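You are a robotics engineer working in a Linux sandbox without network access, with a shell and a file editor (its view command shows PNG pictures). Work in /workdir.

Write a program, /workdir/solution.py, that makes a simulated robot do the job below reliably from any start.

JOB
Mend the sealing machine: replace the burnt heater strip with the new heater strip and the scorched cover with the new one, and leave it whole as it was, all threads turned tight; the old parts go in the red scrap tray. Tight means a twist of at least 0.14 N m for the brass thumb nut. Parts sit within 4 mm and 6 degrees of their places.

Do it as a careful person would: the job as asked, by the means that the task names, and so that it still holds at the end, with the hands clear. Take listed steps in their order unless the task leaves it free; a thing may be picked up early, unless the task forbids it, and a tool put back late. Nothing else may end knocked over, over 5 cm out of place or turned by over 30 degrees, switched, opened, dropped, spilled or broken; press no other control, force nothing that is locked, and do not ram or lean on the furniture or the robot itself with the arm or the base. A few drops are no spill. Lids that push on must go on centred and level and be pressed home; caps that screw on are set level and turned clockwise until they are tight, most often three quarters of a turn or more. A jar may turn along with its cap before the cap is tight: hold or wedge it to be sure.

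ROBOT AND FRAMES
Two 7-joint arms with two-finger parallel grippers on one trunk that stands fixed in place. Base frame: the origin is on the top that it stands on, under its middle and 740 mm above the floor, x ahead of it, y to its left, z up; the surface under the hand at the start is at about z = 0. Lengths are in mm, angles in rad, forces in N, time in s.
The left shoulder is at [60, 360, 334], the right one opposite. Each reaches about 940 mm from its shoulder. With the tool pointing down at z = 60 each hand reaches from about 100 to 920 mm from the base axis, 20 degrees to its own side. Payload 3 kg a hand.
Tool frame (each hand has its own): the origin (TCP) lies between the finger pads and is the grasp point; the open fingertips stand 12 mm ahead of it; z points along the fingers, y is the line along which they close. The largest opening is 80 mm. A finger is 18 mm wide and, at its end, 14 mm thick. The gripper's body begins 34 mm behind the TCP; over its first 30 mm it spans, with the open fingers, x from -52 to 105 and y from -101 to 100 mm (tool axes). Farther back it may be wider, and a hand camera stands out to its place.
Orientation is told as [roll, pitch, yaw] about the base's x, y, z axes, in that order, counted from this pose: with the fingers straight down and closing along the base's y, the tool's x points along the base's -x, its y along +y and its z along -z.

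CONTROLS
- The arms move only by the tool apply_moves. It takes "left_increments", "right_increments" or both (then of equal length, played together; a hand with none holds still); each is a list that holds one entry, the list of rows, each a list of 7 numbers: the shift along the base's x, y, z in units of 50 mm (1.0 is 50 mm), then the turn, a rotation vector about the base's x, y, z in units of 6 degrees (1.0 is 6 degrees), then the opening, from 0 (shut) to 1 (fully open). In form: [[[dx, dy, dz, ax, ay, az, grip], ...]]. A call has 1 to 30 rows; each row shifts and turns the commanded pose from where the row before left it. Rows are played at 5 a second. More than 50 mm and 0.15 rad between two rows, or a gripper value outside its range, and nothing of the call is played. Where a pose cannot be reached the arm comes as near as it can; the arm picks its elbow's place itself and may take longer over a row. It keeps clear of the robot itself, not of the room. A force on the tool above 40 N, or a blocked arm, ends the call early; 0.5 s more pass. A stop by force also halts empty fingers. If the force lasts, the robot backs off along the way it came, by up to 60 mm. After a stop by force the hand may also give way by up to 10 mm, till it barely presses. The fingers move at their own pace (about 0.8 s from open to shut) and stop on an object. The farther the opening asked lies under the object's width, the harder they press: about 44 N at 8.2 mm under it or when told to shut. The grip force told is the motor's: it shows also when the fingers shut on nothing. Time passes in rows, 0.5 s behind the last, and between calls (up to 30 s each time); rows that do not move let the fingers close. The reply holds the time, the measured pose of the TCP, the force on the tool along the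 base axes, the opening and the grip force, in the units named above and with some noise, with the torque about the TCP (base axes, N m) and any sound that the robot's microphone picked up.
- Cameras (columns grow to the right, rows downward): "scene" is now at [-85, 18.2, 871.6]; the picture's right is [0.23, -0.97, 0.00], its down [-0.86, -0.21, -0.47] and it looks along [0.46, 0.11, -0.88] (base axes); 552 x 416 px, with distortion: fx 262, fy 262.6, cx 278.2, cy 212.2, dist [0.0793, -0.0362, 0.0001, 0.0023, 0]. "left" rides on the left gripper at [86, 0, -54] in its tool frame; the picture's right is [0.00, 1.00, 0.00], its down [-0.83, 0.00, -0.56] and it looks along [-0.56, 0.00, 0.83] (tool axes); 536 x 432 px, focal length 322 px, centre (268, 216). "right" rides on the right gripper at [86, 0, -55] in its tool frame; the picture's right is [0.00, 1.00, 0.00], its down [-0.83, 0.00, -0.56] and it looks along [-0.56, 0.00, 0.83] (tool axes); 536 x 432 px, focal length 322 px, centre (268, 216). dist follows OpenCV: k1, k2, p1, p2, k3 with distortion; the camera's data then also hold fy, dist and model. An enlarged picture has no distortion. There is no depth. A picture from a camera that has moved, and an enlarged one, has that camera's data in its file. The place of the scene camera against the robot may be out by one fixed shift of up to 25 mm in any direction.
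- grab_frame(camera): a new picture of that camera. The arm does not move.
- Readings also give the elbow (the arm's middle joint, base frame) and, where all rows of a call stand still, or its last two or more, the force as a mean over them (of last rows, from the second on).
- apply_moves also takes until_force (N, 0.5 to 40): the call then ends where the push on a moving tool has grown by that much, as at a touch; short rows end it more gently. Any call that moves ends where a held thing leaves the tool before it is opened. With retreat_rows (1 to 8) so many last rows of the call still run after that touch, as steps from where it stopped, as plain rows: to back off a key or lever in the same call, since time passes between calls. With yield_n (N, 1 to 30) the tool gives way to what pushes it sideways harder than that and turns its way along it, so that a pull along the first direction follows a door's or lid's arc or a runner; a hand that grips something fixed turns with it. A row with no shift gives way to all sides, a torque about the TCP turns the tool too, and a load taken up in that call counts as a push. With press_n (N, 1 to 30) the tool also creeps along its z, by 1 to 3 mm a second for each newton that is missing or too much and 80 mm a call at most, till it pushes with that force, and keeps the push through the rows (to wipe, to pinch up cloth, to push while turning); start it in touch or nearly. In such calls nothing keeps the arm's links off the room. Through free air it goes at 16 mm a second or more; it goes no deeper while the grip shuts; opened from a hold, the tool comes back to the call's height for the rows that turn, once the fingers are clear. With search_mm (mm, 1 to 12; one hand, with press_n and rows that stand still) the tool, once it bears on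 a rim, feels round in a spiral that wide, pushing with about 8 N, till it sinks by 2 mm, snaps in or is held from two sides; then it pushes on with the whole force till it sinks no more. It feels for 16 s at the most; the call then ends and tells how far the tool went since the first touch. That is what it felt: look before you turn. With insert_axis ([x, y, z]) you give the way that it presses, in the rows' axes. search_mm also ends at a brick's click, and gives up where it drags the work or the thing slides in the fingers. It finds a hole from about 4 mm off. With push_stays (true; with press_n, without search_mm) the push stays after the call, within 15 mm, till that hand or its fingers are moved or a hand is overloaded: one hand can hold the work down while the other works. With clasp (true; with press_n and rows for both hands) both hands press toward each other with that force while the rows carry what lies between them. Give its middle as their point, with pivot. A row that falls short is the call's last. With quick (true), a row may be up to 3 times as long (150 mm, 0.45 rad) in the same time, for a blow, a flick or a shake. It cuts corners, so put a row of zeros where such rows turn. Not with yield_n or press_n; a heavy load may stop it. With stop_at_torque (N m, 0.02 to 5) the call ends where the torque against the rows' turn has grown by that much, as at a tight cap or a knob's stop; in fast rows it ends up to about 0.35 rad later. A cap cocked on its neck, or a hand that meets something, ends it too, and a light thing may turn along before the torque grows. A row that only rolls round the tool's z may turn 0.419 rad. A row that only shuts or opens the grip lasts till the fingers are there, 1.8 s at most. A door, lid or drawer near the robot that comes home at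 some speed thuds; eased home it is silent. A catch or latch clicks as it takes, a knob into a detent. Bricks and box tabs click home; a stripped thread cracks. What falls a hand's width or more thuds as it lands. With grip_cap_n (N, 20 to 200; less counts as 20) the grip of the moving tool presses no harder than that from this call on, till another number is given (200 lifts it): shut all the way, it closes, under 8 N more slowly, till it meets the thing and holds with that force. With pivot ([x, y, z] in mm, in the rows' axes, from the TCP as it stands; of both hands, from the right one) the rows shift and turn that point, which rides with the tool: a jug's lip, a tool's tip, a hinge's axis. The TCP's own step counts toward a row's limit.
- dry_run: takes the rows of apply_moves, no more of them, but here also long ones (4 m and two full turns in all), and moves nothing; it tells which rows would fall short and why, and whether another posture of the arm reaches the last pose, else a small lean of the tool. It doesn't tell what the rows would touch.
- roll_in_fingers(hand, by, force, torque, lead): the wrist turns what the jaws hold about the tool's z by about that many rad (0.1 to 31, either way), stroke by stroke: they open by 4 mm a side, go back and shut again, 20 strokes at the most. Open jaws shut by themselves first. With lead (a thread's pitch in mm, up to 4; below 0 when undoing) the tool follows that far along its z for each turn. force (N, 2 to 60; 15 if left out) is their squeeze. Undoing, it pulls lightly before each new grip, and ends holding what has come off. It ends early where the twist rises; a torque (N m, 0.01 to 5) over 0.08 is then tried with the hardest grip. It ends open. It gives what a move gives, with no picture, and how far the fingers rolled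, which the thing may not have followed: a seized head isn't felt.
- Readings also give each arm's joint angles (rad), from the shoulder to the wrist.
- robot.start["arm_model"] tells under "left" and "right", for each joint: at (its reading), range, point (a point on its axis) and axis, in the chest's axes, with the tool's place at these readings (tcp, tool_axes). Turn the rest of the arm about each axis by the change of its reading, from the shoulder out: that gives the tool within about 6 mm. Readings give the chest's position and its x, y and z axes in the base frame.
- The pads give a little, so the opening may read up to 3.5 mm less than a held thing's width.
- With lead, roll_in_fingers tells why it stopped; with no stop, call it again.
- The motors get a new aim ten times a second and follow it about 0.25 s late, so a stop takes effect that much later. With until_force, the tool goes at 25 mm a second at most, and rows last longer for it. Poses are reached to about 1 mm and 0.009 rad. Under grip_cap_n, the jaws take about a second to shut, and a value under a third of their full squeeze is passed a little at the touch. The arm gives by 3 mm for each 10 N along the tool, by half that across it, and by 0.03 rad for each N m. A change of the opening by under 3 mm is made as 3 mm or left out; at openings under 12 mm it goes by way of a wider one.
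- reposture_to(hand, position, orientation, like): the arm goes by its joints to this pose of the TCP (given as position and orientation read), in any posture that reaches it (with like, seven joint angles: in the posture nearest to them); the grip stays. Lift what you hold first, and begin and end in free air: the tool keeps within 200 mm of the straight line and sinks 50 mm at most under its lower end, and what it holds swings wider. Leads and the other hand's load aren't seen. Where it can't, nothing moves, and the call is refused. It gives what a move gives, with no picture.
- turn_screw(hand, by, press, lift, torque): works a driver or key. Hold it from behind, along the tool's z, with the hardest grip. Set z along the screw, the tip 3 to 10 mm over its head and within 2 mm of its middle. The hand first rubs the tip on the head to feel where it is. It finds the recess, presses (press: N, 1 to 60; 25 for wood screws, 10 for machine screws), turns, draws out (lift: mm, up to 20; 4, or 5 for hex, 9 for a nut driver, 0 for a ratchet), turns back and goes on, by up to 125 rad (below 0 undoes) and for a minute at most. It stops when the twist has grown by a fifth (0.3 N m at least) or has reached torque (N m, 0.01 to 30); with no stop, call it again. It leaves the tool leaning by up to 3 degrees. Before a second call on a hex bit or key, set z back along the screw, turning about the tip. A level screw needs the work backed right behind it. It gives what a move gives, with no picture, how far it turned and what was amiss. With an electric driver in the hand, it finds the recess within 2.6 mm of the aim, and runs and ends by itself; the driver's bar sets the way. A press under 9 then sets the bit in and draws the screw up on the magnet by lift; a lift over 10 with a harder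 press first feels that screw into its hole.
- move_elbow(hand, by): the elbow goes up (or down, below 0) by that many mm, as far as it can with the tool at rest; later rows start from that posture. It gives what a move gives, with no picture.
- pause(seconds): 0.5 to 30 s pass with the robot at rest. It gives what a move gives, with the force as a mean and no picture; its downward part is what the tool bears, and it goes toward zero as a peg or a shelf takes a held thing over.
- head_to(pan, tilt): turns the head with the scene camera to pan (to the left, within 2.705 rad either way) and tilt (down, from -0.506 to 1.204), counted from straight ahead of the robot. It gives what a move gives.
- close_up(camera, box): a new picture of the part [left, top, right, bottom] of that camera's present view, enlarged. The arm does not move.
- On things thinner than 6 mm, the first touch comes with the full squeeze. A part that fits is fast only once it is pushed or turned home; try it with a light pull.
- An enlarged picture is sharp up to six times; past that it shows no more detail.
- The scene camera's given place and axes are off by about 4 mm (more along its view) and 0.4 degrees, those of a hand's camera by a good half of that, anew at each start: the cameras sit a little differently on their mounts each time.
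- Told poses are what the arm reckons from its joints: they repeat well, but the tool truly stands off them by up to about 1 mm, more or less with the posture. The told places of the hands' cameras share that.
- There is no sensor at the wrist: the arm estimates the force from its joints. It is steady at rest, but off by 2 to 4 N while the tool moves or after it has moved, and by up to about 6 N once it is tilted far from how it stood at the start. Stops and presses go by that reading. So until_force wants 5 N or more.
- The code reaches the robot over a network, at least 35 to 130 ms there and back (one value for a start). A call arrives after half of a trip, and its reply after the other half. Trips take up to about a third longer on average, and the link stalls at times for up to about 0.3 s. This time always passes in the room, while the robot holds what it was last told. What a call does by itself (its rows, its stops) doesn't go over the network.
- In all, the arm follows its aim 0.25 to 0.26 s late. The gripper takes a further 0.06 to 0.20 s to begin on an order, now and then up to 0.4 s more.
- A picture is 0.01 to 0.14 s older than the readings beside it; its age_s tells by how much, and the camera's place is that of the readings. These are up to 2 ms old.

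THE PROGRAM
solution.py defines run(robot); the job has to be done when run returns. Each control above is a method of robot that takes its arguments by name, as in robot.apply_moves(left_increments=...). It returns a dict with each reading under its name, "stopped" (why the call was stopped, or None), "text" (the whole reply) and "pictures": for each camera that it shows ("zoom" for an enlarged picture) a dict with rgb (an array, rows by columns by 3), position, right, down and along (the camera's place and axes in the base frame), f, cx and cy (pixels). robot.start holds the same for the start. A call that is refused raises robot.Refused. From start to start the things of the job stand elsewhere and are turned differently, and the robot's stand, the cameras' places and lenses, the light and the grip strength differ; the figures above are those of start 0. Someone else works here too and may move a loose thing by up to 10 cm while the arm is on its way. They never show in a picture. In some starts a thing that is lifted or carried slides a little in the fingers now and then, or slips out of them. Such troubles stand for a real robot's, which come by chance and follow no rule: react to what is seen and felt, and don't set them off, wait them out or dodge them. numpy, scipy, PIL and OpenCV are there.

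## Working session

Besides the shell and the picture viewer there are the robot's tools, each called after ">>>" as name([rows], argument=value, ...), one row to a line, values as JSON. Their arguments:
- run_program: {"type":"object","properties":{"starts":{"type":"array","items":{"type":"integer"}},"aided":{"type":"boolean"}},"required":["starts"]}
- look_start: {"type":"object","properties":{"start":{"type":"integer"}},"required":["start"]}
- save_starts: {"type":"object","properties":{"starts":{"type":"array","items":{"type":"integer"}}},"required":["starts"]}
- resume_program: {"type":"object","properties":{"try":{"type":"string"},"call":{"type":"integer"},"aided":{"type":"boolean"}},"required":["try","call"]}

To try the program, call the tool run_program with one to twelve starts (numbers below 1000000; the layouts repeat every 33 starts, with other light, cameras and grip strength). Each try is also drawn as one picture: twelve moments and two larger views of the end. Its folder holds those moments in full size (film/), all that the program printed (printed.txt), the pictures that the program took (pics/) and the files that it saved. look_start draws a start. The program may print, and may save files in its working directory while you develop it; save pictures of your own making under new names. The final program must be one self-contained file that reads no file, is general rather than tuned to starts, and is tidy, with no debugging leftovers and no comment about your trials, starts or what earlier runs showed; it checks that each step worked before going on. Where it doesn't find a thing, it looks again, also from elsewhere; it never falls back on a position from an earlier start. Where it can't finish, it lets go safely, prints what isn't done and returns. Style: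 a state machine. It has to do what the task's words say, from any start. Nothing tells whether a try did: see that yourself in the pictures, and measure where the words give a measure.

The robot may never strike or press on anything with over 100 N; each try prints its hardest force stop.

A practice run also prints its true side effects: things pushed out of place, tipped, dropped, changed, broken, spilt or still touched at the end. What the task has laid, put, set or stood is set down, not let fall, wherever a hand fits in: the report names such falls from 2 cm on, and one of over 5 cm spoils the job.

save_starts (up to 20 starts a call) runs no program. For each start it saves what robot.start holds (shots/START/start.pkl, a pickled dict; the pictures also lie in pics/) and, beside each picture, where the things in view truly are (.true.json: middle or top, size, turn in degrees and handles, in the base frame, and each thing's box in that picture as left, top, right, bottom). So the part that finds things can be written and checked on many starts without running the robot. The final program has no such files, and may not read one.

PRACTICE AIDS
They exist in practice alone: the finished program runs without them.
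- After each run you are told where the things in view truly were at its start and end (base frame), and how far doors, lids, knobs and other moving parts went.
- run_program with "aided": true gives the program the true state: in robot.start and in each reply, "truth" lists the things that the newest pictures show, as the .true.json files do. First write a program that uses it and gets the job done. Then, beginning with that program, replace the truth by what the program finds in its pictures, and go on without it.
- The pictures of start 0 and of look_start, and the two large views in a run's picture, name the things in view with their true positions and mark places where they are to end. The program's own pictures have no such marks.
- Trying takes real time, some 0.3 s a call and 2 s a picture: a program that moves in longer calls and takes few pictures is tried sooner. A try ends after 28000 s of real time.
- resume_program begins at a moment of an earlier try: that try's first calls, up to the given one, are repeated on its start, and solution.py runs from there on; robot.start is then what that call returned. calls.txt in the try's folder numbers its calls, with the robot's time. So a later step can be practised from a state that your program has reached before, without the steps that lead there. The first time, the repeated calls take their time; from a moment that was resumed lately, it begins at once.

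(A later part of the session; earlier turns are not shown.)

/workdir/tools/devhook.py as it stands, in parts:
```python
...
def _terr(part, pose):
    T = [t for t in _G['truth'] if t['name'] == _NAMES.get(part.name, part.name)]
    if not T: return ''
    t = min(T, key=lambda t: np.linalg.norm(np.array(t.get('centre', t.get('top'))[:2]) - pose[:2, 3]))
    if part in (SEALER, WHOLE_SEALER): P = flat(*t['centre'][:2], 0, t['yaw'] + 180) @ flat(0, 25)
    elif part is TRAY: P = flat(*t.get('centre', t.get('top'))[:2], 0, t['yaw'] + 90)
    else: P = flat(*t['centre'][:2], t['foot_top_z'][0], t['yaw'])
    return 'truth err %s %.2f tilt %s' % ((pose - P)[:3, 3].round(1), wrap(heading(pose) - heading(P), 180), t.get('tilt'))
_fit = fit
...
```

>>> run_program(starts=[13,3,24,30,31,23,18,20,5,2,7,9], aided=true)

```text
start 13: the program ran to its end; ended at 903 s after 471 calls; force stops 0; side effects: none; picture: runs/027_start13/film.png
truly, at the start (base frame, mm): bar sealer middle [290.0, 135.0, 44.0], turned -94.0 degrees; new heater strip middle [266.0, 462.0, 21.0], turned -17.0 degrees; new cover middle [284.0, 522.0, 15.0], turned -17.0 degrees; clip frame middle [265.0, 137.0, 66.0], turned -94.0 degrees; brass thumb nut middle [275.0, 265.0, 74.0], turned -94.0 degrees; brass thumb nut middle [256.0, 9.0, 74.0], turned -94.0 degrees; burnt heater strip middle [265.0, 137.0, 65.0], turned -94.0 degrees; scorched cover middle [265.0, 137.0, 61.0], turned -94.0 degrees; red scrap tray top [239.0, -157.0, 6.0], turned -99.0 degrees; sealer leaflet middle [526.0, 155.0, 133.0], turned -92.0 degrees; bar sealer arm middle [387.0, 128.0, 122.0], turned to 135.0 degrees (shut 0.0, open 135.0); spares tray middle [277.0, 497.0, 9.0], turned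 -107.0 degrees
truly, at the end (base frame, mm): bar sealer middle [289.0, 134.0, 44.0], turned -94.0 degrees; new heater strip middle [265.0, 136.0, 64.0], turned -94.0 degrees; new cover middle [265.0, 136.0, 61.0], turned -94.0 degrees; clip frame middle [264.0, 136.0, 66.0], turned -94.0 degrees; brass thumb nut middle [274.0, 264.0, 74.0], turned -133.0 degrees; brass thumb nut middle [255.0, 9.0, 74.0], turned -133.0 degrees; burnt heater strip middle [233.0, -189.0, 9.0], turned 170.0 degrees; scorched cover middle [243.0, -131.0, 15.0], turned 171.0 degrees; red scrap tray top [239.0, -157.0, 6.0], turned -99.0 degrees; bar sealer arm middle [386.0, 127.0, 122.0], turned to 135.0 degrees (shut 0.0, open 135.0); red scrap tray middle [239.0, -157.0, 12.0], turned -99.0 degrees; sealer leaflet middle [526.0, 155.0, 133.0], turned -92.0 degrees
truly, parts that move: bar sealer arm turns from 0 (shut) to 135 (open) degrees: 135 at the start, 135 to 135 on the way, 135 at the end
t 903.3

start 3: the program ran to its end; ended at 431 s after 207 calls; force stops 0; side effects: none; picture: runs/027_start3/film.png
truly, at the start (base frame, mm): bar sealer middle [236.0, 151.0, 44.0], turned -87.0 degrees; new heater strip middle [295.0, 435.0, 21.0], turned -6.0 degrees; new cover middle [302.0, 496.0, 15.0], turned -6.0 degrees; clip frame middle [212.0, 149.0, 66.0], turned -87.0 degrees; brass thumb nut middle [204.0, 277.0, 74.0], turned -87.0 degrees; brass thumb nut middle [219.0, 21.0, 74.0], turned -87.0 degrees; burnt heater strip middle [212.0, 149.0, 65.0], turned -87.0 degrees; scorched cover middle [212.0, 149.0, 61.0], turned -87.0 degrees; red scrap tray top [372.0, -163.0, 6.0], turned -95.0 degrees; sealer leaflet middle [519.0,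 156.0, 133.0], turned -90.0 degrees; spares tray middle [299.0, 471.0, 9.0], turned -96.0 degrees; bar sealer arm middle [333.0, 156.0, 122.0], turned to 135.0 degrees (shut 0.0, open 135.0)
truly, at the end (base frame, mm): bar sealer middle [236.0, 150.0, 44.0], turned -87.0 degrees; new heater strip middle [295.0, 435.0, 21.0], turned -6.0 degrees; new cover middle [302.0, 496.0, 15.0], turned -6.0 degrees; clip frame middle [460.0, -344.0, 12.0], turned 180.0 degrees; brass thumb nut middle [255.0, 66.0, 59.0], turned 82.0 degrees; brass thumb nut middle [274.0, 23.0, 59.0], turned -153.0 degrees; burnt heater strip middle [372.0, -199.0, 9.0], turned 175.0 degrees; scorched cover middle [348.0, -131.0, 15.0], turned -5.0 degrees; red scrap tray top [372.0, -160.0, 6.0], turned -95.0 degrees; spares tray middle [299.0, 471.0, 9.0], turned -96.0 degrees; red scrap tray middle [372.0, -160.0, 12.0], turned -95.0 degrees; bar sealer arm middle [333.0, 156.0, 122.0], turned to 135.0 degrees (shut 0.0, open 135.0); sealer leaflet middle [519.0, 156.0, 133.0], turned -90.0 degrees
truly, parts that move: bar sealer arm turns from 0 (shut) to 135 (open) degrees: 135 at the start, 135 to 135 on the way, 135 at the end
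new_strip_on: the left hand cannot get at the new strip
new_strip_on: the left hand cannot get at the new strip
new_strip_on: the left hand cannot get at the new strip
t 429.8

start 24: the program ran to its end; ended at 317 s after 149 calls; force stops 0; side effects: none; picture: runs/027_start24/film.png
truly, at the start (base frame, mm): bar sealer middle [225.0, 91.0, 44.0], turned -90.0 degrees; new heater strip middle [309.0, 404.0, 21.0], turned -2.0 degrees; new cover middle [312.0, 466.0, 15.0], turned -2.0 degrees; clip frame middle [200.0, 91.0, 66.0], turned -90.0 degrees; brass thumb nut middle [201.0, 219.0, 74.0], turned -90.0 degrees; brass thumb nut middle [200.0, -37.0, 74.0], turned -90.0 degrees; burnt heater strip middle [200.0, 91.0, 65.0], turned -90.0 degrees; scorched cover middle [200.0, 91.0, 61.0], turned -90.0 degrees; red scrap tray top [289.0, -214.0, 6.0], turned -90.0 degrees; sealer leaflet middle [455.0, 102.0, 133.0], turned -92.0 degrees; bar sealer arm middle [322.0, 91.0, 122.0], turned to 135.0 degrees (shut 0.0, open 135.0); spares tray middle [311.0, 440.0, 9.0], turned -92.0 degrees; red scrap tray middle [289.0, -214.0, 12.0], turned -90.0 degrees
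truly, at the end (base frame, mm): bar sealer middle [225.0, 90.0, 44.0], turned -90.0 degrees; new heater strip middle [309.0, 404.0, 21.0], turned -2.0 degrees; new cover middle [312.0, 466.0, 15.0], turned -2.0 degrees; clip frame middle [460.0, -375.0, 12.0], turned 180.0 degrees; brass thumb nut middle [179.0, 163.0, 62.0], turned -134.0 degrees; burnt heater strip middle [200.0, 91.0, 65.0], turned -90.0 degrees; scorched cover middle [291.0, -186.0, 15.0], turned 180.0 degrees; red scrap tray top [289.0, -214.0, 6.0], turned -90.0 degrees; bar sealer arm middle [322.0, 90.0, 122.0], turned to 135.0 degrees (shut 0.0, open 135.0); sealer leaflet middle [455.0, 102.0, 133.0], turned -92.0 degrees; spares tray middle [311.0, 440.0, 9.0], turned -92.0 degrees; red scrap tray middle [289.0, -214.0, 12.0], turned -90.0 degrees
truly, parts that move: bar sealer arm turns from 0 (shut) to 135 (open) degrees: 135 at the start, 135 to 135 on the way, 135 at the end
left_nut_off: the left nut has left the fingers
t 317.0

start 30: the program ran to its end; ended at 428 s after 211 calls; force stops 0; side effects: none; picture: runs/027_start30/film.png
truly, at the start (base frame, mm): bar sealer middle [229.0, 156.0, 44.0], turned -89.0 degrees; new heater strip middle [272.0, 458.0, 21.0], turned 5.0 degrees; new cover middle [267.0, 520.0, 15.0], turned 5.0 degrees; clip frame middle [204.0, 156.0, 66.0], turned -89.0 degrees; brass thumb nut middle [201.0, 284.0, 74.0], turned -89.0 degrees; brass thumb nut middle [207.0, 28.0, 74.0], turned -89.0 degrees; burnt heater strip middle [204.0, 156.0, 65.0], turned -89.0 degrees; scorched cover middle [204.0, 156.0, 61.0], turned -89.0 degrees; red scrap tray top [203.0, -136.0, 6.0], turned -95.0 degrees; sealer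 leaflet middle [487.0, 155.0, 133.0], turned -92.0 degrees; bar sealer arm middle [326.0, 159.0, 122.0], turned to 135.0 degrees (shut 0.0, open 135.0); spares tray middle [269.0, 494.0, 9.0], turned -85.0 degrees
truly, at the end (base frame, mm): bar sealer middle [229.0, 156.0, 44.0], turned -89.0 degrees; new heater strip middle [272.0, 458.0, 21.0], turned 5.0 degrees; new cover middle [267.0, 520.0, 15.0], turned 5.0 degrees; clip frame middle [459.0, -315.0, 12.0], turned -180.0 degrees; brass thumb nut middle [246.0, 73.0, 59.0], turned 129.0 degrees; brass thumb nut middle [262.0, 27.0, 59.0], turned -156.0 degrees; burnt heater strip middle [235.0, -171.0, 18.0], turned 175.0 degrees; scorched cover middle [241.0, -112.0, 15.0], turned 175.0 degrees; red scrap tray top [203.0, -136.0, 6.0], turned -95.0 degrees; spares tray middle [269.0, 494.0, 9.0], turned -85.0 degrees; bar sealer arm middle [326.0, 159.0, 122.0], turned to 135.0 degrees (shut 0.0, open 135.0); red scrap tray middle [203.0, -136.0, 12.0], turned -95.0 degrees; sealer leaflet middle [487.0, 155.0, 133.0], turned -92.0 degrees
truly, parts that move: bar sealer arm turns from 0 (shut) to 135 (open) degrees: 135 at the start, 135 to 135 on the way, 135 at the end
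new_strip_on: the left hand cannot get at the new strip
new_strip_on: the left hand cannot get at the new strip
new_strip_on: the left hand cannot get at the new strip
t 427.1

start 31: the program ran to its end; ended at 376 s after 184 calls; force stops 0; side effects: none; picture: runs/027_start31/film.png
truly, at the start (base frame, mm): bar sealer middle [289.0, 54.0, 44.0], turned -87.0 degrees; new heater strip middle [345.0, 359.0, 21.0], turned -3.0 degrees; new cover middle [348.0, 421.0, 15.0], turned -3.0 degrees; clip frame middle [264.0, 53.0, 66.0], turned -87.0 degrees; brass thumb nut middle [257.0, 180.0, 74.0], turned -87.0 degrees; brass thumb nut middle [271.0, -75.0, 74.0], turned -87.0 degrees; burnt heater strip middle [264.0, 53.0, 65.0], turned -87.0 degrees; scorched cover middle [264.0, 53.0, 61.0], turned -87.0 degrees; red scrap tray top [320.0, -263.0, 6.0], turned -84.0 degrees; sealer leaflet middle [560.0, 58.0, 133.0], turned -90.0 degrees; bar sealer arm middle [386.0, 59.0, 122.0], turned to 135.0 degrees (shut 0.0, open 135.0); spares tray middle [347.0, 395.0, 9.0], turned -93.0 degrees
truly, at the end (base frame, mm): bar sealer middle [289.0, 53.0, 44.0], turned -87.0 degrees; new heater strip middle [345.0, 359.0, 21.0], turned -3.0 degrees; new cover middle [348.0, 421.0, 15.0], turned -3.0 degrees; clip frame middle [462.0, -404.0, 12.0], turned -180.0 degrees; brass thumb nut middle [306.0, -30.0, 59.0], turned 148.0 degrees; brass thumb nut middle [328.0, -74.0, 59.0], turned -154.0 degrees; burnt heater strip middle [325.0, -293.0, 9.0], turned -174.0 degrees; scorched cover middle [357.0, -236.0, 15.0], turned -174.0 degrees; red scrap tray top [321.0, -264.0, 6.0], turned -84.0 degrees; spares tray middle [347.0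, 395.0, 9.0], turned -93.0 degrees; red scrap tray middle [321.0, -264.0, 12.0], turned -84.0 degrees; bar sealer arm middle [386.0, 58.0, 122.0], turned to 135.0 degrees (shut 0.0, open 135.0); sealer leaflet middle [560.0, 58.0, 133.0], turned -90.0 degrees
truly, parts that move: bar sealer arm turns from 0 (shut) to 135 (open) degrees: 135 at the start, 135 to 135 on the way, 135 at the end
new_strip_on: the left hand cannot get at the new strip
new_strip_on: the left hand cannot get at the new strip
new_strip_on: the left hand cannot get at the new strip
t 374.4

start 23: the program ran to its end; ended at 621 s after 318 calls; force stops 0; side effects: none; picture: runs/027_start23/film.png
truly, at the start (base frame, mm): bar sealer middle [284.0, 67.0, 44.0], turned -90.0 degrees; new heater strip middle [271.0, 401.0, 21.0], turned -6.0 degrees; new cover middle [277.0, 462.0, 15.0], turned -6.0 degrees; clip frame middle [259.0, 67.0, 66.0], turned -90.0 degrees; brass thumb nut middle [259.0, 195.0, 74.0], turned -90.0 degrees; brass thumb nut middle [259.0, -61.0, 74.0], turned -90.0 degrees; burnt heater strip middle [259.0, 67.0, 65.0], turned -90.0 degrees; scorched cover middle [259.0, 67.0, 61.0], turned -90.0 degrees; red scrap tray top [315.0, -217.0, 6.0], turned -87.0 degrees; bar sealer arm middle [381.0, 67.0, 122.0], turned to 135.0 degrees (shut 0.0, open 135.0); sealer leaflet middle [557.0, 110.0, 133.0], turned -89.0 degrees; spares tray middle [275.0, 437.0, 9.0], turned -96.0 degrees
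truly, at the end (base frame, mm): bar sealer middle [284.0, 66.0, 44.0], turned -90.0 degrees; new heater strip middle [259.0, 67.0, 65.0], turned -90.0 degrees; new cover middle [277.0, 462.0, 15.0], turned -6.0 degrees; clip frame middle [460.0, -375.0, 12.0], turned 180.0 degrees; brass thumb nut middle [259.0, 194.0, 74.0], turned -149.0 degrees; brass thumb nut middle [315.0, -63.0, 59.0], turned -156.0 degrees; burnt heater strip middle [313.0, -244.0, 9.0], turned -178.0 degrees; scorched cover middle [314.0, -185.0, 15.0], turned -178.0 degrees; red scrap tray top [315.0, -212.0, 6.0], turned -88.0 degrees; bar sealer arm middle [381.0, 66.0, 122.0], turned to 135.0 degrees (shut 0.0, open 135.0); red scrap tray middle [315.0, -212.0, 12.0], turned -88.0 degrees; sealer leaflet middle [557.0, 110.0, 133.0], turned -89.0 degrees
truly, parts that move: bar sealer arm turns from 0 (shut) to 135 (open) degrees: 135 at the start, 135 to 135 on the way, 135 at the end
right_nut_on: the right nut has left the fingers
t 620.8

start 18: the program ran to its end; ended at 835 s after 455 calls; force stops 1, the hardest at 40 N; side effects: none; picture: runs/027_start18/film.png
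truly, at the start (base frame, mm): bar sealer middle [282.0, 97.0, 44.0], turned -88.0 degrees; new heater strip middle [318.0, 410.0, 21.0], turned 3.0 degrees; new cover middle [314.0, 472.0, 15.0], turned 3.0 degrees; clip frame middle [257.0, 96.0, 66.0], turned -88.0 degrees; brass thumb nut middle [253.0, 224.0, 74.0], turned -88.0 degrees; brass thumb nut middle [261.0, -32.0, 74.0], turned -88.0 degrees; burnt heater strip middle [257.0, 96.0, 65.0], turned -88.0 degrees; scorched cover middle [257.0, 96.0, 61.0], turned -88.0 degrees; red scrap tray top [247.0, -181.0, 6.0], turned -82.0 degrees; sealer leaflet middle [562.0, 105.0, 133.0], turned -86.0 degrees; bar sealer arm middle [379.0, 99.0, 122.0], turned to 135.0 degrees (shut 0.0, open 135.0); spares tray middle [316.0, 446.0, 9.0], turned -87.0 degrees
truly, at the end (base frame, mm): bar sealer middle [282.0, 96.0, 44.0], turned -88.0 degrees; new heater strip middle [257.0, 96.0, 64.0], turned -89.0 degrees; new cover middle [257.0, 95.0, 61.0], turned -88.0 degrees; clip frame middle [257.0, 96.0, 66.0], turned -89.0 degrees; brass thumb nut middle [253.0, 223.0, 74.0], turned -145.0 degrees; brass thumb nut middle [260.0, -32.0, 74.0], turned -128.0 degrees; burnt heater strip middle [251.0, -209.0, 9.0], turned -172.0 degrees; scorched cover middle [217.0, -154.0, 15.0], turned -172.0 degrees; red scrap tray top [246.0, -174.0, 6.0], turned -82.0 degrees; bar sealer arm middle [379.0, 99.0, 122.0], turned to 135.0 degrees (shut 0.0, open 135.0); red scrap tray middle [246.0, -174.0, 12.0], turned -82.0 degrees; sealer leaflet middle [562.0, 105.0, 133.0], turned -86.0 degrees
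truly, parts that move: bar sealer arm turns from 0 (shut) to 135 (open) degrees: 135 at the start, 135 to 135 on the way, 135 at the end
t 834.6

start 20: the program ran to its end; ended at 844 s after 435 calls; force stops 0; side effects: none; picture: runs/027_start20/film.png
truly, at the start (base frame, mm): bar sealer middle [273.0, 109.0, 44.0], turned -90.0 degrees; new heater strip middle [261.0, 474.0, 21.0], turned 12.0 degrees; new cover middle [258.0, 521.0, 15.0], turned 11.0 degrees; clip frame middle [248.0, 109.0, 66.0], turned -90.0 degrees; brass thumb nut middle [247.0, 237.0, 74.0], turned -90.0 degrees; brass thumb nut middle [248.0, -19.0, 74.0], turned -90.0 degrees; burnt heater strip middle [248.0, 109.0, 65.0], turned -90.0 degrees; scorched cover middle [248.0, 109.0, 61.0], turned -90.0 degrees; red scrap tray top [326.0, -162.0, 6.0], turned -88.0 degrees; sealer leaflet middle [521.0, 154.0, 133.0], turned -94.0 degrees; bar sealer arm middle [370.0, 109.0, 122.0], turned to 135.0 degrees (shut 0.0, open 135.0); spares tray middle [254.0, 509.0, 9.0], turned -78.0 degrees; red scrap tray middle [326.0, -162.0, 12.0], turned -88.0 degrees
truly, at the end (base frame, mm): bar sealer middle [272.0, 109.0, 44.0], turned -90.0 degrees; new heater strip middle [248.0, 108.0, 64.0], turned -90.0 degrees; new cover middle [248.0, 108.0, 61.0], turned -90.0 degrees; clip frame middle [247.0, 109.0, 66.0], turned -90.0 degrees; brass thumb nut middle [247.0, 237.0, 74.0], turned -149.0 degrees; brass thumb nut middle [248.0, -19.0, 74.0], turned -135.0 degrees; burnt heater strip middle [327.0, -193.0, 9.0], turned -178.0 degrees; scorched cover middle [325.0, -136.0, 15.0], turned -178.0 degrees; red scrap tray top [326.0, -163.0, 6.0],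 turned -88.0 degrees; bar sealer arm middle [369.0, 109.0, 122.0], turned to 135.0 degrees (shut 0.0, open 135.0); sealer leaflet middle [521.0, 154.0, 133.0], turned -94.0 degrees; red scrap tray middle [326.0, -163.0, 12.0], turned -88.0 degrees
truly, parts that move: bar sealer arm turns from 0 (shut) to 135 (open) degrees: 135 at the start, 135 to 135 on the way, 135 at the end
t 844.2

start 5: the program ran to its end; ended at 1118 s after 635 calls; force stops 1, the hardest at 40 N; side effects: none; picture: runs/027_start5/film.png
truly, at the start (base frame, mm): bar sealer middle [228.0, 122.0, 44.0], turned -93.0 degrees; new heater strip middle [281.0, 413.0, 21.0], turned 0.0 degrees; new cover middle [282.0, 475.0, 15.0], turned 0.0 degrees; clip frame middle [203.0, 123.0, 66.0], turned -93.0 degrees; brass thumb nut middle [210.0, 251.0, 74.0], turned -93.0 degrees; brass thumb nut middle [196.0, -5.0, 74.0], turned -93.0 degrees; burnt heater strip middle [203.0, 123.0, 65.0], turned -93.0 degrees; scorched cover middle [203.0, 123.0, 61.0], turned -93.0 degrees; red scrap tray top [225.0, -146.0, 6.0], turned -92.0 degrees; sealer leaflet middle [500.0, 152.0, 133.0], turned -90.0 degrees; bar sealer arm middle [325.0, 116.0, 122.0], turned to 135.0 degrees (shut 0.0, open 135.0); spares tray middle [282.0, 449.0, 9.0], turned -90.0 degrees
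truly, at the end (base frame, mm): bar sealer middle [227.0, 120.0, 44.0], turned -93.0 degrees; new heater strip middle [202.0, 121.0, 64.0], turned -93.0 degrees; new cover middle [203.0, 122.0, 61.0], turned -94.0 degrees; clip frame middle [202.0, 122.0, 66.0], turned -93.0 degrees; brass thumb nut middle [210.0, 250.0, 74.0], turned -145.0 degrees; brass thumb nut middle [195.0, -6.0, 74.0], turned -169.0 degrees; burnt heater strip middle [224.0, -179.0, 9.0], turned 178.0 degrees; scorched cover middle [166.0, -126.0, 15.0], turned 178.0 degrees; red scrap tray top [225.0, -143.0, 6.0], turned -92.0 degrees; bar sealer arm middle [324.0, 115.0, 122.0], turned to 135.0 degrees (shut 0.0, open 135.0); sealer leaflet middle [500.0, 152.0, 133.0], turned -90.0 degrees; red scrap tray middle [225.0, -143.0, 12.0], turned -92.0 degrees
truly, parts that move: bar sealer arm turns from 0 (shut) to 135 (open) degrees: 135 at the start, 135 to 135 on the way, 135 at the end
t 1118.1

start 2: the program ran to its end; ended at 375 s after 192 calls; force stops 0; side effects: none; picture: runs/027_start2/film.png
truly, at the start (base frame, mm): bar sealer middle [289.0, 152.0, 44.0], turned -85.0 degrees; new heater strip middle [307.0, 454.0, 21.0], turned -6.0 degrees; new cover middle [314.0, 516.0, 15.0], turned -6.0 degrees; clip frame middle [264.0, 150.0, 66.0], turned -85.0 degrees; brass thumb nut middle [253.0, 278.0, 74.0], turned -85.0 degrees; brass thumb nut middle [276.0, 23.0, 74.0], turned -85.0 degrees; burnt heater strip middle [264.0, 150.0, 65.0], turned -85.0 degrees; scorched cover middle [264.0, 150.0, 61.0], turned -85.0 degrees; red scrap tray top [255.0, -157.0, 6.0], turned -100.0 degrees; bar sealer arm middle [386.0, 161.0, 122.0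], turned to 135.0 degrees (shut 0.0, open 135.0); sealer leaflet middle [560.0, 158.0, 133.0], turned -90.0 degrees; spares tray middle [311.0, 490.0, 9.0], turned -96.0 degrees; red scrap tray middle [255.0, -157.0, 12.0], turned -100.0 degrees
truly, at the end (base frame, mm): bar sealer middle [289.0, 152.0, 44.0], turned -85.0 degrees; new heater strip middle [307.0, 454.0, 21.0], turned -6.0 degrees; new cover middle [314.0, 516.0, 15.0], turned -6.0 degrees; clip frame middle [461.0, -345.0, 12.0], turned -180.0 degrees; brass thumb nut middle [310.0, 68.0, 59.0], turned 117.0 degrees; brass thumb nut middle [332.0, 26.0, 59.0], turned -152.0 degrees; burnt heater strip middle [249.0, -187.0, 9.0], turned 170.0 degrees; scorched cover middle [260.0, -130.0, 15.0], turned 170.0 degrees; red scrap tray top [255.0, -155.0, 6.0], turned -100.0 degrees; spares tray middle [311.0, 490.0, 9.0], turned -96.0 degrees; bar sealer arm middle [386.0, 161.0, 122.0], turned to 135.0 degrees (shut 0.0, open 135.0); red scrap tray middle [255.0, -155.0, 12.0], turned -100.0 degrees; sealer leaflet middle [560.0, 158.0, 133.0], turned -90.0 degrees
truly, parts that move: bar sealer arm turns from 0 (shut) to 135 (open) degrees: 135 at the start, 135 to 135 on the way, 135 at the end
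new_strip_on: the left hand cannot get at the new strip
new_strip_on: the left hand cannot get at the new strip
new_strip_on: the left hand cannot get at the new strip
t 363.2

start 7: the program ran to its end; ended at 409 s after 210 calls; force stops 0; side effects: none; picture: runs/027_start7/film.png
truly, at the start (base frame, mm): bar sealer middle [272.0, 152.0, 44.0], turned -91.0 degrees; new heater strip middle [361.0, 442.0, 21.0], turned -6.0 degrees; new cover middle [367.0, 504.0, 15.0], turned -6.0 degrees; clip frame middle [247.0, 152.0, 66.0], turned -91.0 degrees; brass thumb nut middle [248.0, 280.0, 74.0], turned -91.0 degrees; brass thumb nut middle [246.0, 24.0, 74.0], turned -91.0 degrees; burnt heater strip middle [247.0, 152.0, 65.0], turned -91.0 degrees; scorched cover middle [247.0, 152.0, 61.0], turned -91.0 degrees; red scrap tray top [246.0, -129.0, 6.0], turned -82.0 degrees; sealer leaflet middle [552.0, 154.0, 133.0], turned -89.0 degrees; bar sealer arm middle [369.0, 151.0, 122.0], turned to 135.0 degrees (shut 0.0, open 135.0); spares tray middle [364.0, 478.0, 9.0], turned -96.0 degrees
truly, at the end (base frame, mm): bar sealer middle [272.0, 152.0, 44.0], turned -90.0 degrees; new heater strip middle [361.0, 442.0, 21.0], turned -6.0 degrees; new cover middle [367.0, 504.0, 15.0], turned -6.0 degrees; clip frame middle [461.0, -285.0, 12.0], turned 180.0 degrees; brass thumb nut middle [285.0, 67.0, 59.0], turned 48.0 degrees; brass thumb nut middle [301.0, 22.0, 59.0], turned -158.0 degrees; burnt heater strip middle [253.0, -159.0, 9.0], turned -173.0 degrees; scorched cover middle [246.0, -103.0, 15.0], turned -172.0 degrees; red scrap tray top [247.0, -130.0, 6.0], turned -82.0 degrees; spares tray middle [364.0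, 478.0, 9.0], turned -96.0 degrees; bar sealer arm middle [369.0, 151.0, 122.0], turned to 135.0 degrees (shut 0.0, open 135.0); red scrap tray middle [247.0, -130.0, 12.0], turned -82.0 degrees; sealer leaflet middle [552.0, 154.0, 133.0], turned -89.0 degrees
truly, parts that move: bar sealer arm turns from 0 (shut) to 135 (open) degrees: 135 at the start, 135 to 135 on the way, 135 at the end
left_nut_off: the hand was stopped while turning the left nut
new_strip_on: the left hand cannot get at the new strip
new_strip_on: the left hand cannot get at the new strip
new_strip_on: the left hand cannot get at the new strip
t 408.2

start 9: the program ran to its end; ended at 890 s after 481 calls; force stops 0; side effects: none; picture: runs/027_start9/film.png
truly, at the start (base frame, mm): bar sealer middle [270.0, 158.0, 44.0], turned -90.0 degrees; new heater strip middle [265.0, 436.0, 21.0], turned -3.0 degrees; new cover middle [269.0, 498.0, 15.0], turned -3.0 degrees; clip frame middle [245.0, 158.0, 66.0], turned -90.0 degrees; brass thumb nut middle [245.0, 286.0, 74.0], turned -90.0 degrees; brass thumb nut middle [245.0, 30.0, 74.0], turned -90.0 degrees; burnt heater strip middle [245.0, 158.0, 65.0], turned -90.0 degrees; scorched cover middle [245.0, 158.0, 61.0], turned -90.0 degrees; red scrap tray top [239.0, -97.0, 6.0], turned -86.0 degrees; sealer leaflet middle [571.0, 151.0, 133.0], turned -91.0 degrees; bar sealer arm middle [367.0, 158.0, 122.0], turned to 135.0 degrees (shut 0.0, open 135.0); spares tray middle [267.0, 472.0, 9.0], turned -93.0 degrees; red scrap tray middle [239.0, -97.0, 12.0], turned -86.0 degrees
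truly, at the end (base frame, mm): bar sealer middle [269.0, 157.0, 44.0], turned -90.0 degrees; new heater strip middle [244.0, 157.0, 64.0], turned -90.0 degrees; new cover middle [245.0, 156.0, 61.0], turned -90.0 degrees; clip frame middle [244.0, 157.0, 66.0], turned -90.0 degrees; brass thumb nut middle [245.0, 285.0, 74.0], turned 127.0 degrees; brass thumb nut middle [244.0, 29.0, 74.0], turned -129.0 degrees; burnt heater strip middle [242.0, -128.0, 9.0], turned -176.0 degrees; scorched cover middle [210.0, -73.0, 15.0], turned 4.0 degrees; red scrap tray top [239.0, -96.0, 6.0], turned -87.0 degrees; bar sealer arm middle [366.0, 156.0, 122.0], turned to 135.0 degrees (shut 0.0, open 135.0); red scrap tray middle [239.0, -96.0, 12.0], turned -87.0 degrees; sealer leaflet middle [571.0, 151.0, 133.0], turned -91.0 degrees
truly, parts that move: bar sealer arm turns from 0 (shut) to 135 (open) degrees: 135 at the start, 135 to 135 on the way, 135 at the end
t 890.2
```

```bash
cd /workdir; tools/an.py '027*' 1300
```

```text
027_start2 frame_off@10: HOLD clip frame pic 6 (-0.7 -0.0 -5.7 | -0.0 4.1 -0.03) TE [-0.9  0.4  5.3] 0.15 tilt 3 | old_cover_out@30: weak scrap tray pic[11] s0.86 TE[33.3, -5.1, -0.2] | new_strip_on@177: route left NO | !! new_strip_on: the left hand cannot get at the new strip | new_strip_on@182: route left NO | !! new_strip_on: the left hand cannot get at the new strip | new_strip_on@187: route left NO | !! new_strip_on: the left hand cannot get at the new strip | END t 363.2 calls 192 cp
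027_start3 old_cover_out@33: weak scrap tray pic[11] s0.85 TE[26.9, -0.8, 0.0] | left_nut_off@105: sweep 70 | old_strip_out@174: weak scrap tray pic[29] s0.89 TE[2.8, 1.3, 0.1] | weak burnt strip pic[31] s0.90 TE[-12.9, 0.5, 0.3] | new_strip_on@207: !! new_strip_on: the left hand cannot get at the new strip | !! new_strip_on: the left hand cannot get at the new strip | END t 429.8 calls 207 cp
027_start5 left_nut_off@102: sweep 90 | old_strip_out@163: spot scrap tray 4.19 pic[29] s0.89 TE[0.7, 2.0, -0.2] | spot burnt strip 4.29 pic[31] s0.91 TE[1.4, 0.2, -0.1] | left_nut_on@225: sweep 90 | left_nut_tight@288: sweep 90 | right_nut_tight@383: bears_twist NO | bears_twist NO | frame_on@592: #600 {'until_force': 8} stopped in row 14 (right hand): the force on the tool passed its limit  | close_in right clip frame NO | weak clip frame pic[72] s0.81 TE[-1.3, -11.8, 0.2] | END t 1118.1 calls 635 c
027_start7 old_cover_out@33: weak scrap tray pic[11] s0.88 TE[7.9, 2.3, -0.6] | left_nut_off@105: #127 {'right hand out of reach, ': "row 8 (row 8: the arm would meet the robot's body; short by | !! left_nut_off: the hand was stopped while turning the left nut | left_nut_off@127: sweep 140 | old_strip_out@178: weak scrap tray pic[33] s0.89 TE[2.5, 1.0, -0.7] | weak burnt strip pic[35] s0.90 TE[-3.3, -0.8, -0.1] | new_strip_on@210: !! new_strip_on: the left hand cannot get at the new strip | !! new_strip_on: the left hand cannot get at the new strip | END t 408.2 calls 210 cp
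027_start9 old_cover_out@33: weak scrap tray pic[11] s0.86 TE[14.2, 1.5, 0.3] | left_nut_off@108: sweep 120 | left_nut_on@226: sweep 115 | left_nut_tight@280: sweep 115 | new_cover_on@413: HOLD new cover pic 64 (-0.4 0.1 -3.2 | -0.0 1.3 -0.05) TE [0.2 0.3 3.5] 0.68 tilt 2 | frame_on@445: lower 2.86 | END t 890.2 calls 481 cp
027_start13 new_strip_on@185: lower 3.82 | lower 4.3 | lower 2.44 | right_nut_on@320: HOLD right nut pic 62 (-0.0 0.0 -2.6 | 0.0 0.0 0.00) TE [0.2 0.1 0.1] -22.51 tilt 0 | new_cover_on@405: HOLD new cover pic 70 (-1.4 -0.1 -6.4 | 0.0 4.6 0.08) TE [-0.1  0.5  8.8] -0.20 tilt 6 | frame_on@437: HOLD clip frame pic 75 (-1.6 -0.1 -6.1 | 0.0 3.9 0.10) TE [ 0.1 -1.5  7.1] 0.23 tilt 4 | END t 903.3 calls 471 cp
027_start18 survey@0: weak whole sealer pic[1] s0.92 TE[1.3, -2.8, -0.9] | weak scrap tray pic[2] s0.95 TE[1.6, -3.1, 0.5] | old_strip_out@150: HOLD burnt strip pic 29 (2.6 0.1 1.5 | 0.0 -1.8 -0.20) TE [ 2.3 -0.3 20.8] 0.57 tilt 8 | spot burnt strip 4.22 pic[31] s0.92 TE[0.6, -1.1, -0.3] | frame_home@447: #451 {'press_n': 28} stopped in row 4 (right hand): the force on the tool passed its limit at 4 | inspect@452: spot sealer 4.1 pic[71] s0.89 TE[1.8, -2.1, -0.7] | END t 834.6 calls 455 cp
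027_start20 new_strip_on@182: lower 1.7 | left_nut_on@212: HOLD left nut pic 42 (-0.0 0.0 -2.3 | -0.0 -0.0 -0.00) TE [ 0.  -0.5  0.2] 67.97 tilt 0 | HOLD left nut pic 44 (-0.0 0.0 -2.6 | -0.0 -0.0 0.00) TE [ 0.9 -0.3  0.5] 67.57 tilt 0 | new_cover_on@365: HOLD new cover pic 65 (0.1 -0.1 -2.8 | -0.0 -0.3 -0.14) TE [0.1 0.2 1. ] 0.21 tilt 0 | END t 844.2 calls 435 cp
027_start23 frame_off@10: HOLD clip frame pic 6 (-0.6 0.0 -2.7 | 0.0 2.1 0.09) TE [-0.9 -0.2  3.8] 0.03 tilt 2 | old_strip_out@153: HOLD burnt strip pic 30 (5.1 0.0 -4.4 | 0.0 3.9 0.06) TE [5.5 0.4 5.4] 0.04 tilt 3 | spot burnt strip 6.74 pic[30] s0.92 TE[5.5, 0.4, 5.4] | new_strip_on@185: HOLD new strip pic 37 (0.8 -0.3 7.8 | 0.2 -13.1 -0.75) TE [-0.6 -1.3 31.3] 0.27 tilt 13 | right_nut_on@307: #318 {'until_force': 12.0} stopped in row 15 (right hand): the held thing left the tool; the co | !! right_nut_on: the right nut has left the fingers | END t 620.8 calls 318 cp
027_start24 left_nut_off@101: sweep 109 | #149 stopped in row 9 (right hand): the held thing left the tool; the commanded pose is now the | !! left_nut_off: the left nut has left the fingers | END t 317.0 calls 149 cp
027_start30 old_cover_out@32: spot scrap tray 37.14 pic[11] s0.88 TE[36.0, -2.2, -0.5] | left_nut_off@104: sweep 60 | old_strip_out@180: weak scrap tray pic[29] s0.83 TE[34.8, -2.3, -0.4] | find_spares@203: weak new strip pic[32] s0.96 TE[3.3, 0.8, -0.0] | weak new cover pic[33] s0.96 TE[3.1, 0.6, -0.2] | new_strip_on@211: !! new_strip_on: the left hand cannot get at the new strip | !! new_strip_on: the left hand cannot get at the new strip | END t 427.1 calls 211 cp
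027_start31 survey@0: weak scrap tray pic[2] s0.90 TE[9.1, -1.3, 0.1] | old_cover_out@31: spot scrap tray 45.46 pic[11] s0.85 TE[7.4, 0.6, 0.1] | old_strip_out@151: spot scrap tray 38.47 pic[29] s0.90 TE[1.0, 0.3, 0.1] | new_strip_on@184: !! new_strip_on: the left hand cannot get at the new strip | !! new_strip_on: the left hand cannot get at the new strip | END t 374.4 calls 184 cp
```

View /workdir/pics/m.png

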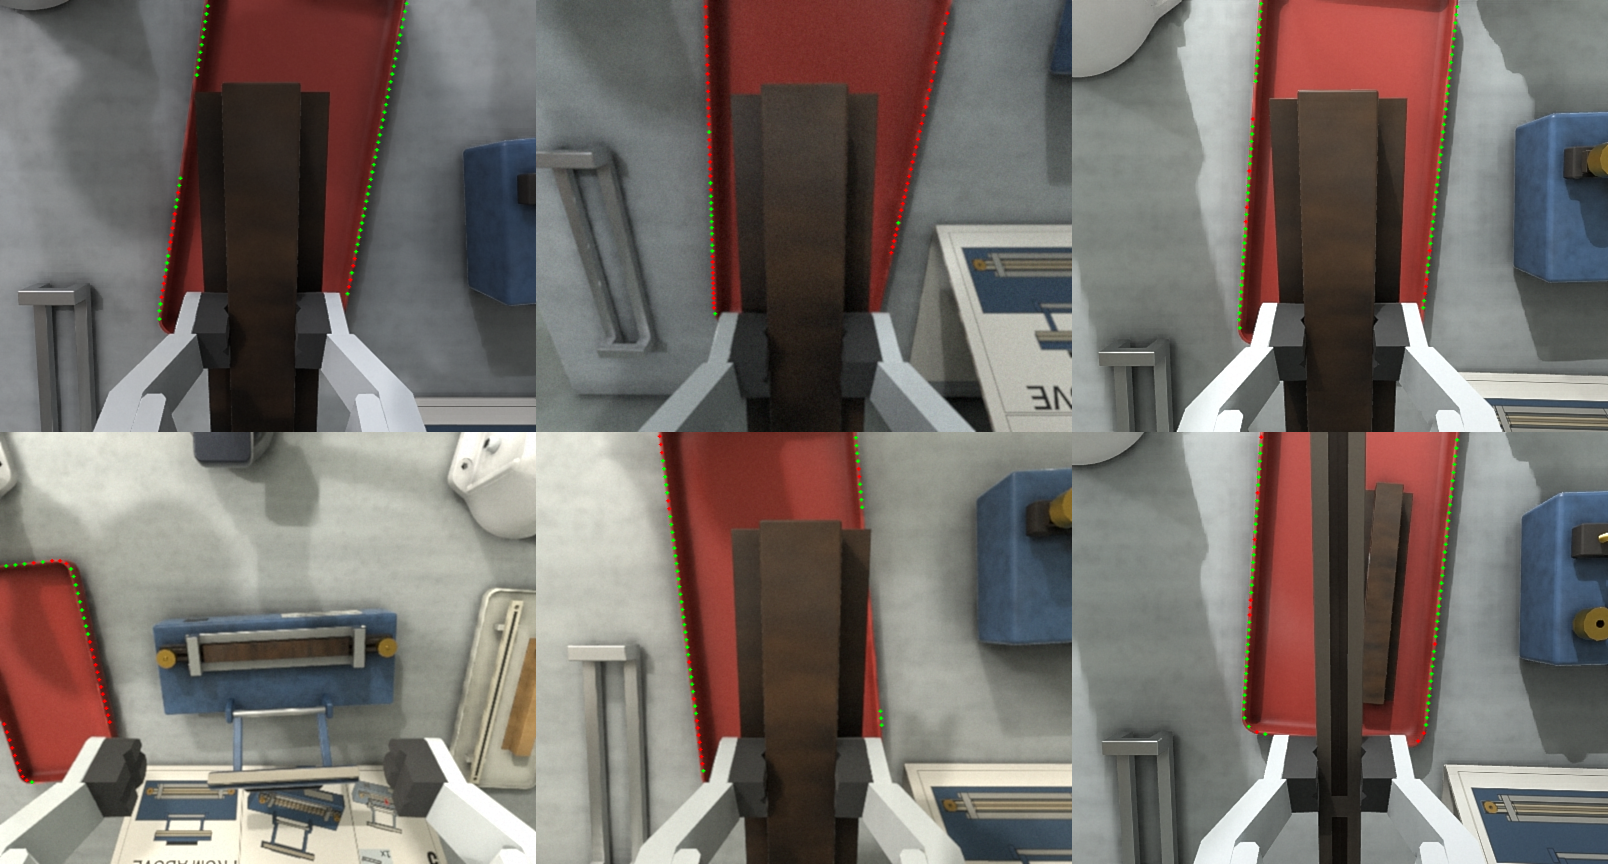

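```bash
cd /workdir/tools; f=../runs/027_start5/log.txt; sed -n '/STATE frame_on/,$p' $f | sed 's/truth err/TE/; s/ sp \[[^]]*\]//; s/ q \[[^]]*\]//; s/  */ /g' | awk '!/fit/ || /s0\.[789]/' | cut -c1-190 | head -42; echo; sed -n '/STATE frame_home/,$p' ../runs/027_start18/log.txt | grep "^  #" | sed 's/ q \[[^]]*\]//' | cut -c1-200 | head; for s in 13 20 9 5; do grep press_n ../runs/027_start$s/log.txt | sed 's/ q \[[^]]*\]//' | cut -c1-170; done
```

```text
== STATE frame_on call 592 t 1041.8
 < route right -> [ 400. -250. 350.] [ 422. -282. 224.] [ 445. -315. 98.] [ 445. -315. 98.] [0.1s]
 #594 1045.6 R apply n12 [444.3, -315.4, 98.8] [ 1. -0.5 0.1] F [-1.6, -2.4, 0.0] Tz 0.15 w 63.8 
 fit clip frame pic [66] d (0.2 0.1 -0.5 | 0.0 0.0 -0.03) s0.89 n71 TE [ 0.1 0.3 -0.5] 0.26 tilt 0
 fit clip frame pic [66] d (0.2 0.1 -0.5 | 0.0 0.0 -0.03) s0.89 n71 TE [ 0.1 0.3 -0.5] 0.26 tilt 0
 fit clip frame pic [66] d (1.5 0.2 -0.5 | 0.0 -0.0 -0.03) s0.70 n56 TE [12. 0.4 -0.5] 0.26 tilt 0
 fit clip frame pic [66] d (-1.1 0.1 -0.6 | 0.0 0.0 -0.03) s0.81 n65 TE [-11.7 0.3 -0.6] 0.26 tilt 0
 fit clip frame pic [66] d (0.2 0.1 -0.6 | 0.0 0.0 -0.02) s0.79 n58 TE [-20.9 0.2 -0.6] 0.27 tilt 0
 < spot right clip frame -> 0.31 [0.4s]
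 #596 1047.3 R apply n3 [443.7, -315.2, 45.3] [ 0.9 -0.4 0.1] F [-0.9, 1.0, 1.1] Tz -0.05 w 63.8 
 fit clip frame pic [67] d (0.1 0.0 -0.5 | -0.0 0.0 -0.07) s0.83 n68 TE [ 0.2 0.3 -0.5] 0.19 tilt 0
 fit clip frame pic [67] d (0.1 0.0 -0.5 | -0.0 0.0 -0.07) s0.83 n68 TE [ 0.2 0.3 -0.5] 0.19 tilt 0
 fit clip frame pic [67] d (0.9 -0.0 -0.5 | 0.0 0.0 -0.06) s0.73 n60 TE [-11. 0.2 -0.5] 0.20 tilt 0
 < spot right clip frame -> 0.24 [0.7s]
 #598 1049.6 R apply n4 [444.0, -315.4, 46.3] [ 0.9 -0.5 0.1] F [-1.9, -0.4, -0.7] Tz -0.06 w 63.8 
 #599 1051.0 R apply n4 [445.1, -314.8, 45.3] [0.1 0. 0. ] F [-1.4, 0.4, 0.0] Tz 0.15 w 63.8 
 #600 1054.5 R apply n14 [444.7, -315.0, 12.6] [0.1 0. 0. ] F [-0.9, -0.7, 0.4] Tz -0.03 w 63.8 {'until_force': 8} stopped in row 14 (right hand): the force on the tool passed its limit at 4
 #601 1055.8 R apply n3 [445.8, -314.1, 65.0] [-0.4 0.4 -0.2] F [-1.1, -0.9, -2.5] Tz -0.21 w 63.8 
 < close_in right clip frame -> False [1.1s]
 < route right -> [ 446. -314. 65.] [ 446. -315. 82.] [ 445. -315. 98.] [ 445. -315. 98.] [0.0s]
 #603 1057.8 R apply n6 [444.9, -314.4, 98.2] [ 0.1 -0.1 0. ] F [-1.0, -0.8, -0.9] Tz -0.09 w 63.8 
 fit clip frame pic [68] d (0.0 0.1 -0.7 | 0.0 -0.0 0.07) s0.83 n69 TE [ 0.3 0.4 -0.7] 0.26 tilt 0
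 fit clip frame pic [68] d (0.0 0.1 -0.7 | 0.0 -0.0 0.07) s0.83 n69 TE [ 0.3 0.4 -0.7] 0.26 tilt 0
 fit clip frame pic [68] d (3.3 0.2 -0.6 | 0.0 0.0 0.06) s0.71 n55 TE [14. 0.5 -0.6] 0.25 tilt 0
 fit clip frame pic [68] d (-0.5 0.1 -0.8 | 0.0 0.0 0.06) s0.78 n63 TE [-10.8 0.4 -0.8] 0.25 tilt 0
 fit clip frame pic [68] d (0.3 0.0 -0.6 | 0.0 0.0 0.07) s0.78 n56 TE [-20.5 0.3 -0.6] 0.26 tilt 0
 < spot right clip frame -> 0.25 [0.4s]
 #605 1059.5 R apply n3 [445.0, -314.7, 45.2] [0.1 0. 0. ] F [-0.1, -0.9, -0.9] Tz 0.05 w 63.8 
 fit clip frame pic [69] d (0.1 -0.1 -0.3 | 0.0 0.0 -0.02) s0.87 n72 TE [ 0.3 0.3 -0.3] 0.23 tilt 0
 fit clip frame pic [69] d (0.1 -0.1 -0.3 | 0.0 0.0 -0.02) s0.87 n72 TE [ 0.3 0.3 -0.3] 0.23 tilt 0
 fit clip frame pic [69] d (0.8 -0.2 -0.3 | 0.0 0.0 0.00) s0.75 n61 TE [-10.9 0.2 -0.3] 0.26 tilt 0
 < spot right clip frame -> 0.18 [0.7s]
 #607 1061.7 R apply n4 [445.2, -314.7, 46.0] [0.1 0. 0. ] F [-0.5, 1.0, 0.0] Tz 0.07 w 63.8 
 #608 1065.1 R apply n14 [444.9, -314.5, 13.3] [0.1 0. 0. ] F [-0.1, -1.7, 0.6] Tz 0.02 w 63.8 {'until_force': 8} 
 fit clip frame pic [70] d (0.1 0.0 0.2 | -0.0 0.0 0.01) s0.93 n72 TE [0.4 0.3 0.2] 0.25 tilt 0
 < spot right clip frame -> 0.1 [0.2s]
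 < close_in right clip frame -> True [1.2s]
 #610 1067.3 R apply n2 [444.8, -314.6, 13.2] [0.1 0. 0. ] F [0.6, -1.3, 1.0] Tz -0.01 w 45.4 
 < close_on right clip frame -> True [0.0s]
 #611 1071.3 R apply n17 [445.0, -314.3, 37.1] [0.1 0. 0. ] F [-0.4, -1.1, -2.9] Tz -0.1 w 45.4 {'until_force': 12.0} 
 #612 1072.4 R apply n2 [444.9, -314.5, 46.7] [0.1 0. 0. ] F [-0.7, -3.0, -3.5] Tz 0.01 w 45.4 
 < route right -> [ 445. -315. 288.] [ 201. -173. 288.] [177. 108. 288.] [177. 108. 102.] [2.6s]

  #448 821.9 R apply n3 [255.5, 95.1, 98.8] [91.7  0.2  0.1] F [1.6, -1.2, 0.1] Tz 0.03 w 29.3   
  #449 823.2 R apply n4 [255.7, 95.3, 83.7] [91.7  0.1  0.1] F [-0.1, -0.7, 1.7] Tz 0.12 w 29.3   
  #450 826.6 R apply n21 [255.4, 95.5, 75.6] [91.7  0.1  0.1] F [0.4, -0.9, 0.5] Tz -0.01 w 29.3 {'until_force': 6.0} stopped in row 14 (right hand): the force on the tool changed by as much as was as
  #451 827.8 R apply n12 [255.4, 95.3, 74.5] [91.6  0.1  0.1] F [-0.3, -1.3, 0.3] Tz 0.22 w 29.3 {'press_n': 28} stopped in row 4 (right hand): the force on the tool passed its limit at 40 N (the read
  #452 829.9 R apply n8 [255.5, 95.3, 144.7] [91.6  0.2  0. ] F [1.0, 0.5, 0.3] Tz -0.04 w 29.3   
  #454 834.6 R apply n18 [230.4, 40.1, 355.4] [ 0.  20.1 -0.1] F [-0.3, 0.7, 0.5] Tz -0.02 w 80.0   
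  #467 896.7 R apply n12 [264.7, 135.2, 74.5] [86.3 -0.1 -0. ] F [-2.3, -7.3, 27.7] Tz -0.02 w 29.1 {'press_n': 28}  {'heard': 'snap'}
  #431 837.8 R apply n12 [247.4, 106.5, 74.4] [90.7 -0.1  0. ] F [-3.4, -10.0, 29.1] Tz 0.13 w 29.2 {'press_n': 28}  {'heard': 'snap'}
  #477 883.8 R apply n12 [243.9, 156.5, 74.5] [90.  -0.1  0. ] F [-3.4, -10.6, 27.2] Tz 0.22 w 28.6 {'press_n': 28}  {'heard': 'snap'}
  #631 1111.5 R apply n12 [202.4, 122.1, 75.0] [87.2 -0.2  0. ] F [-3.2, -11.1, 29.1] Tz 0.01 w 28.3 {'press_n': 28}  {'heard': 'snap'}
```

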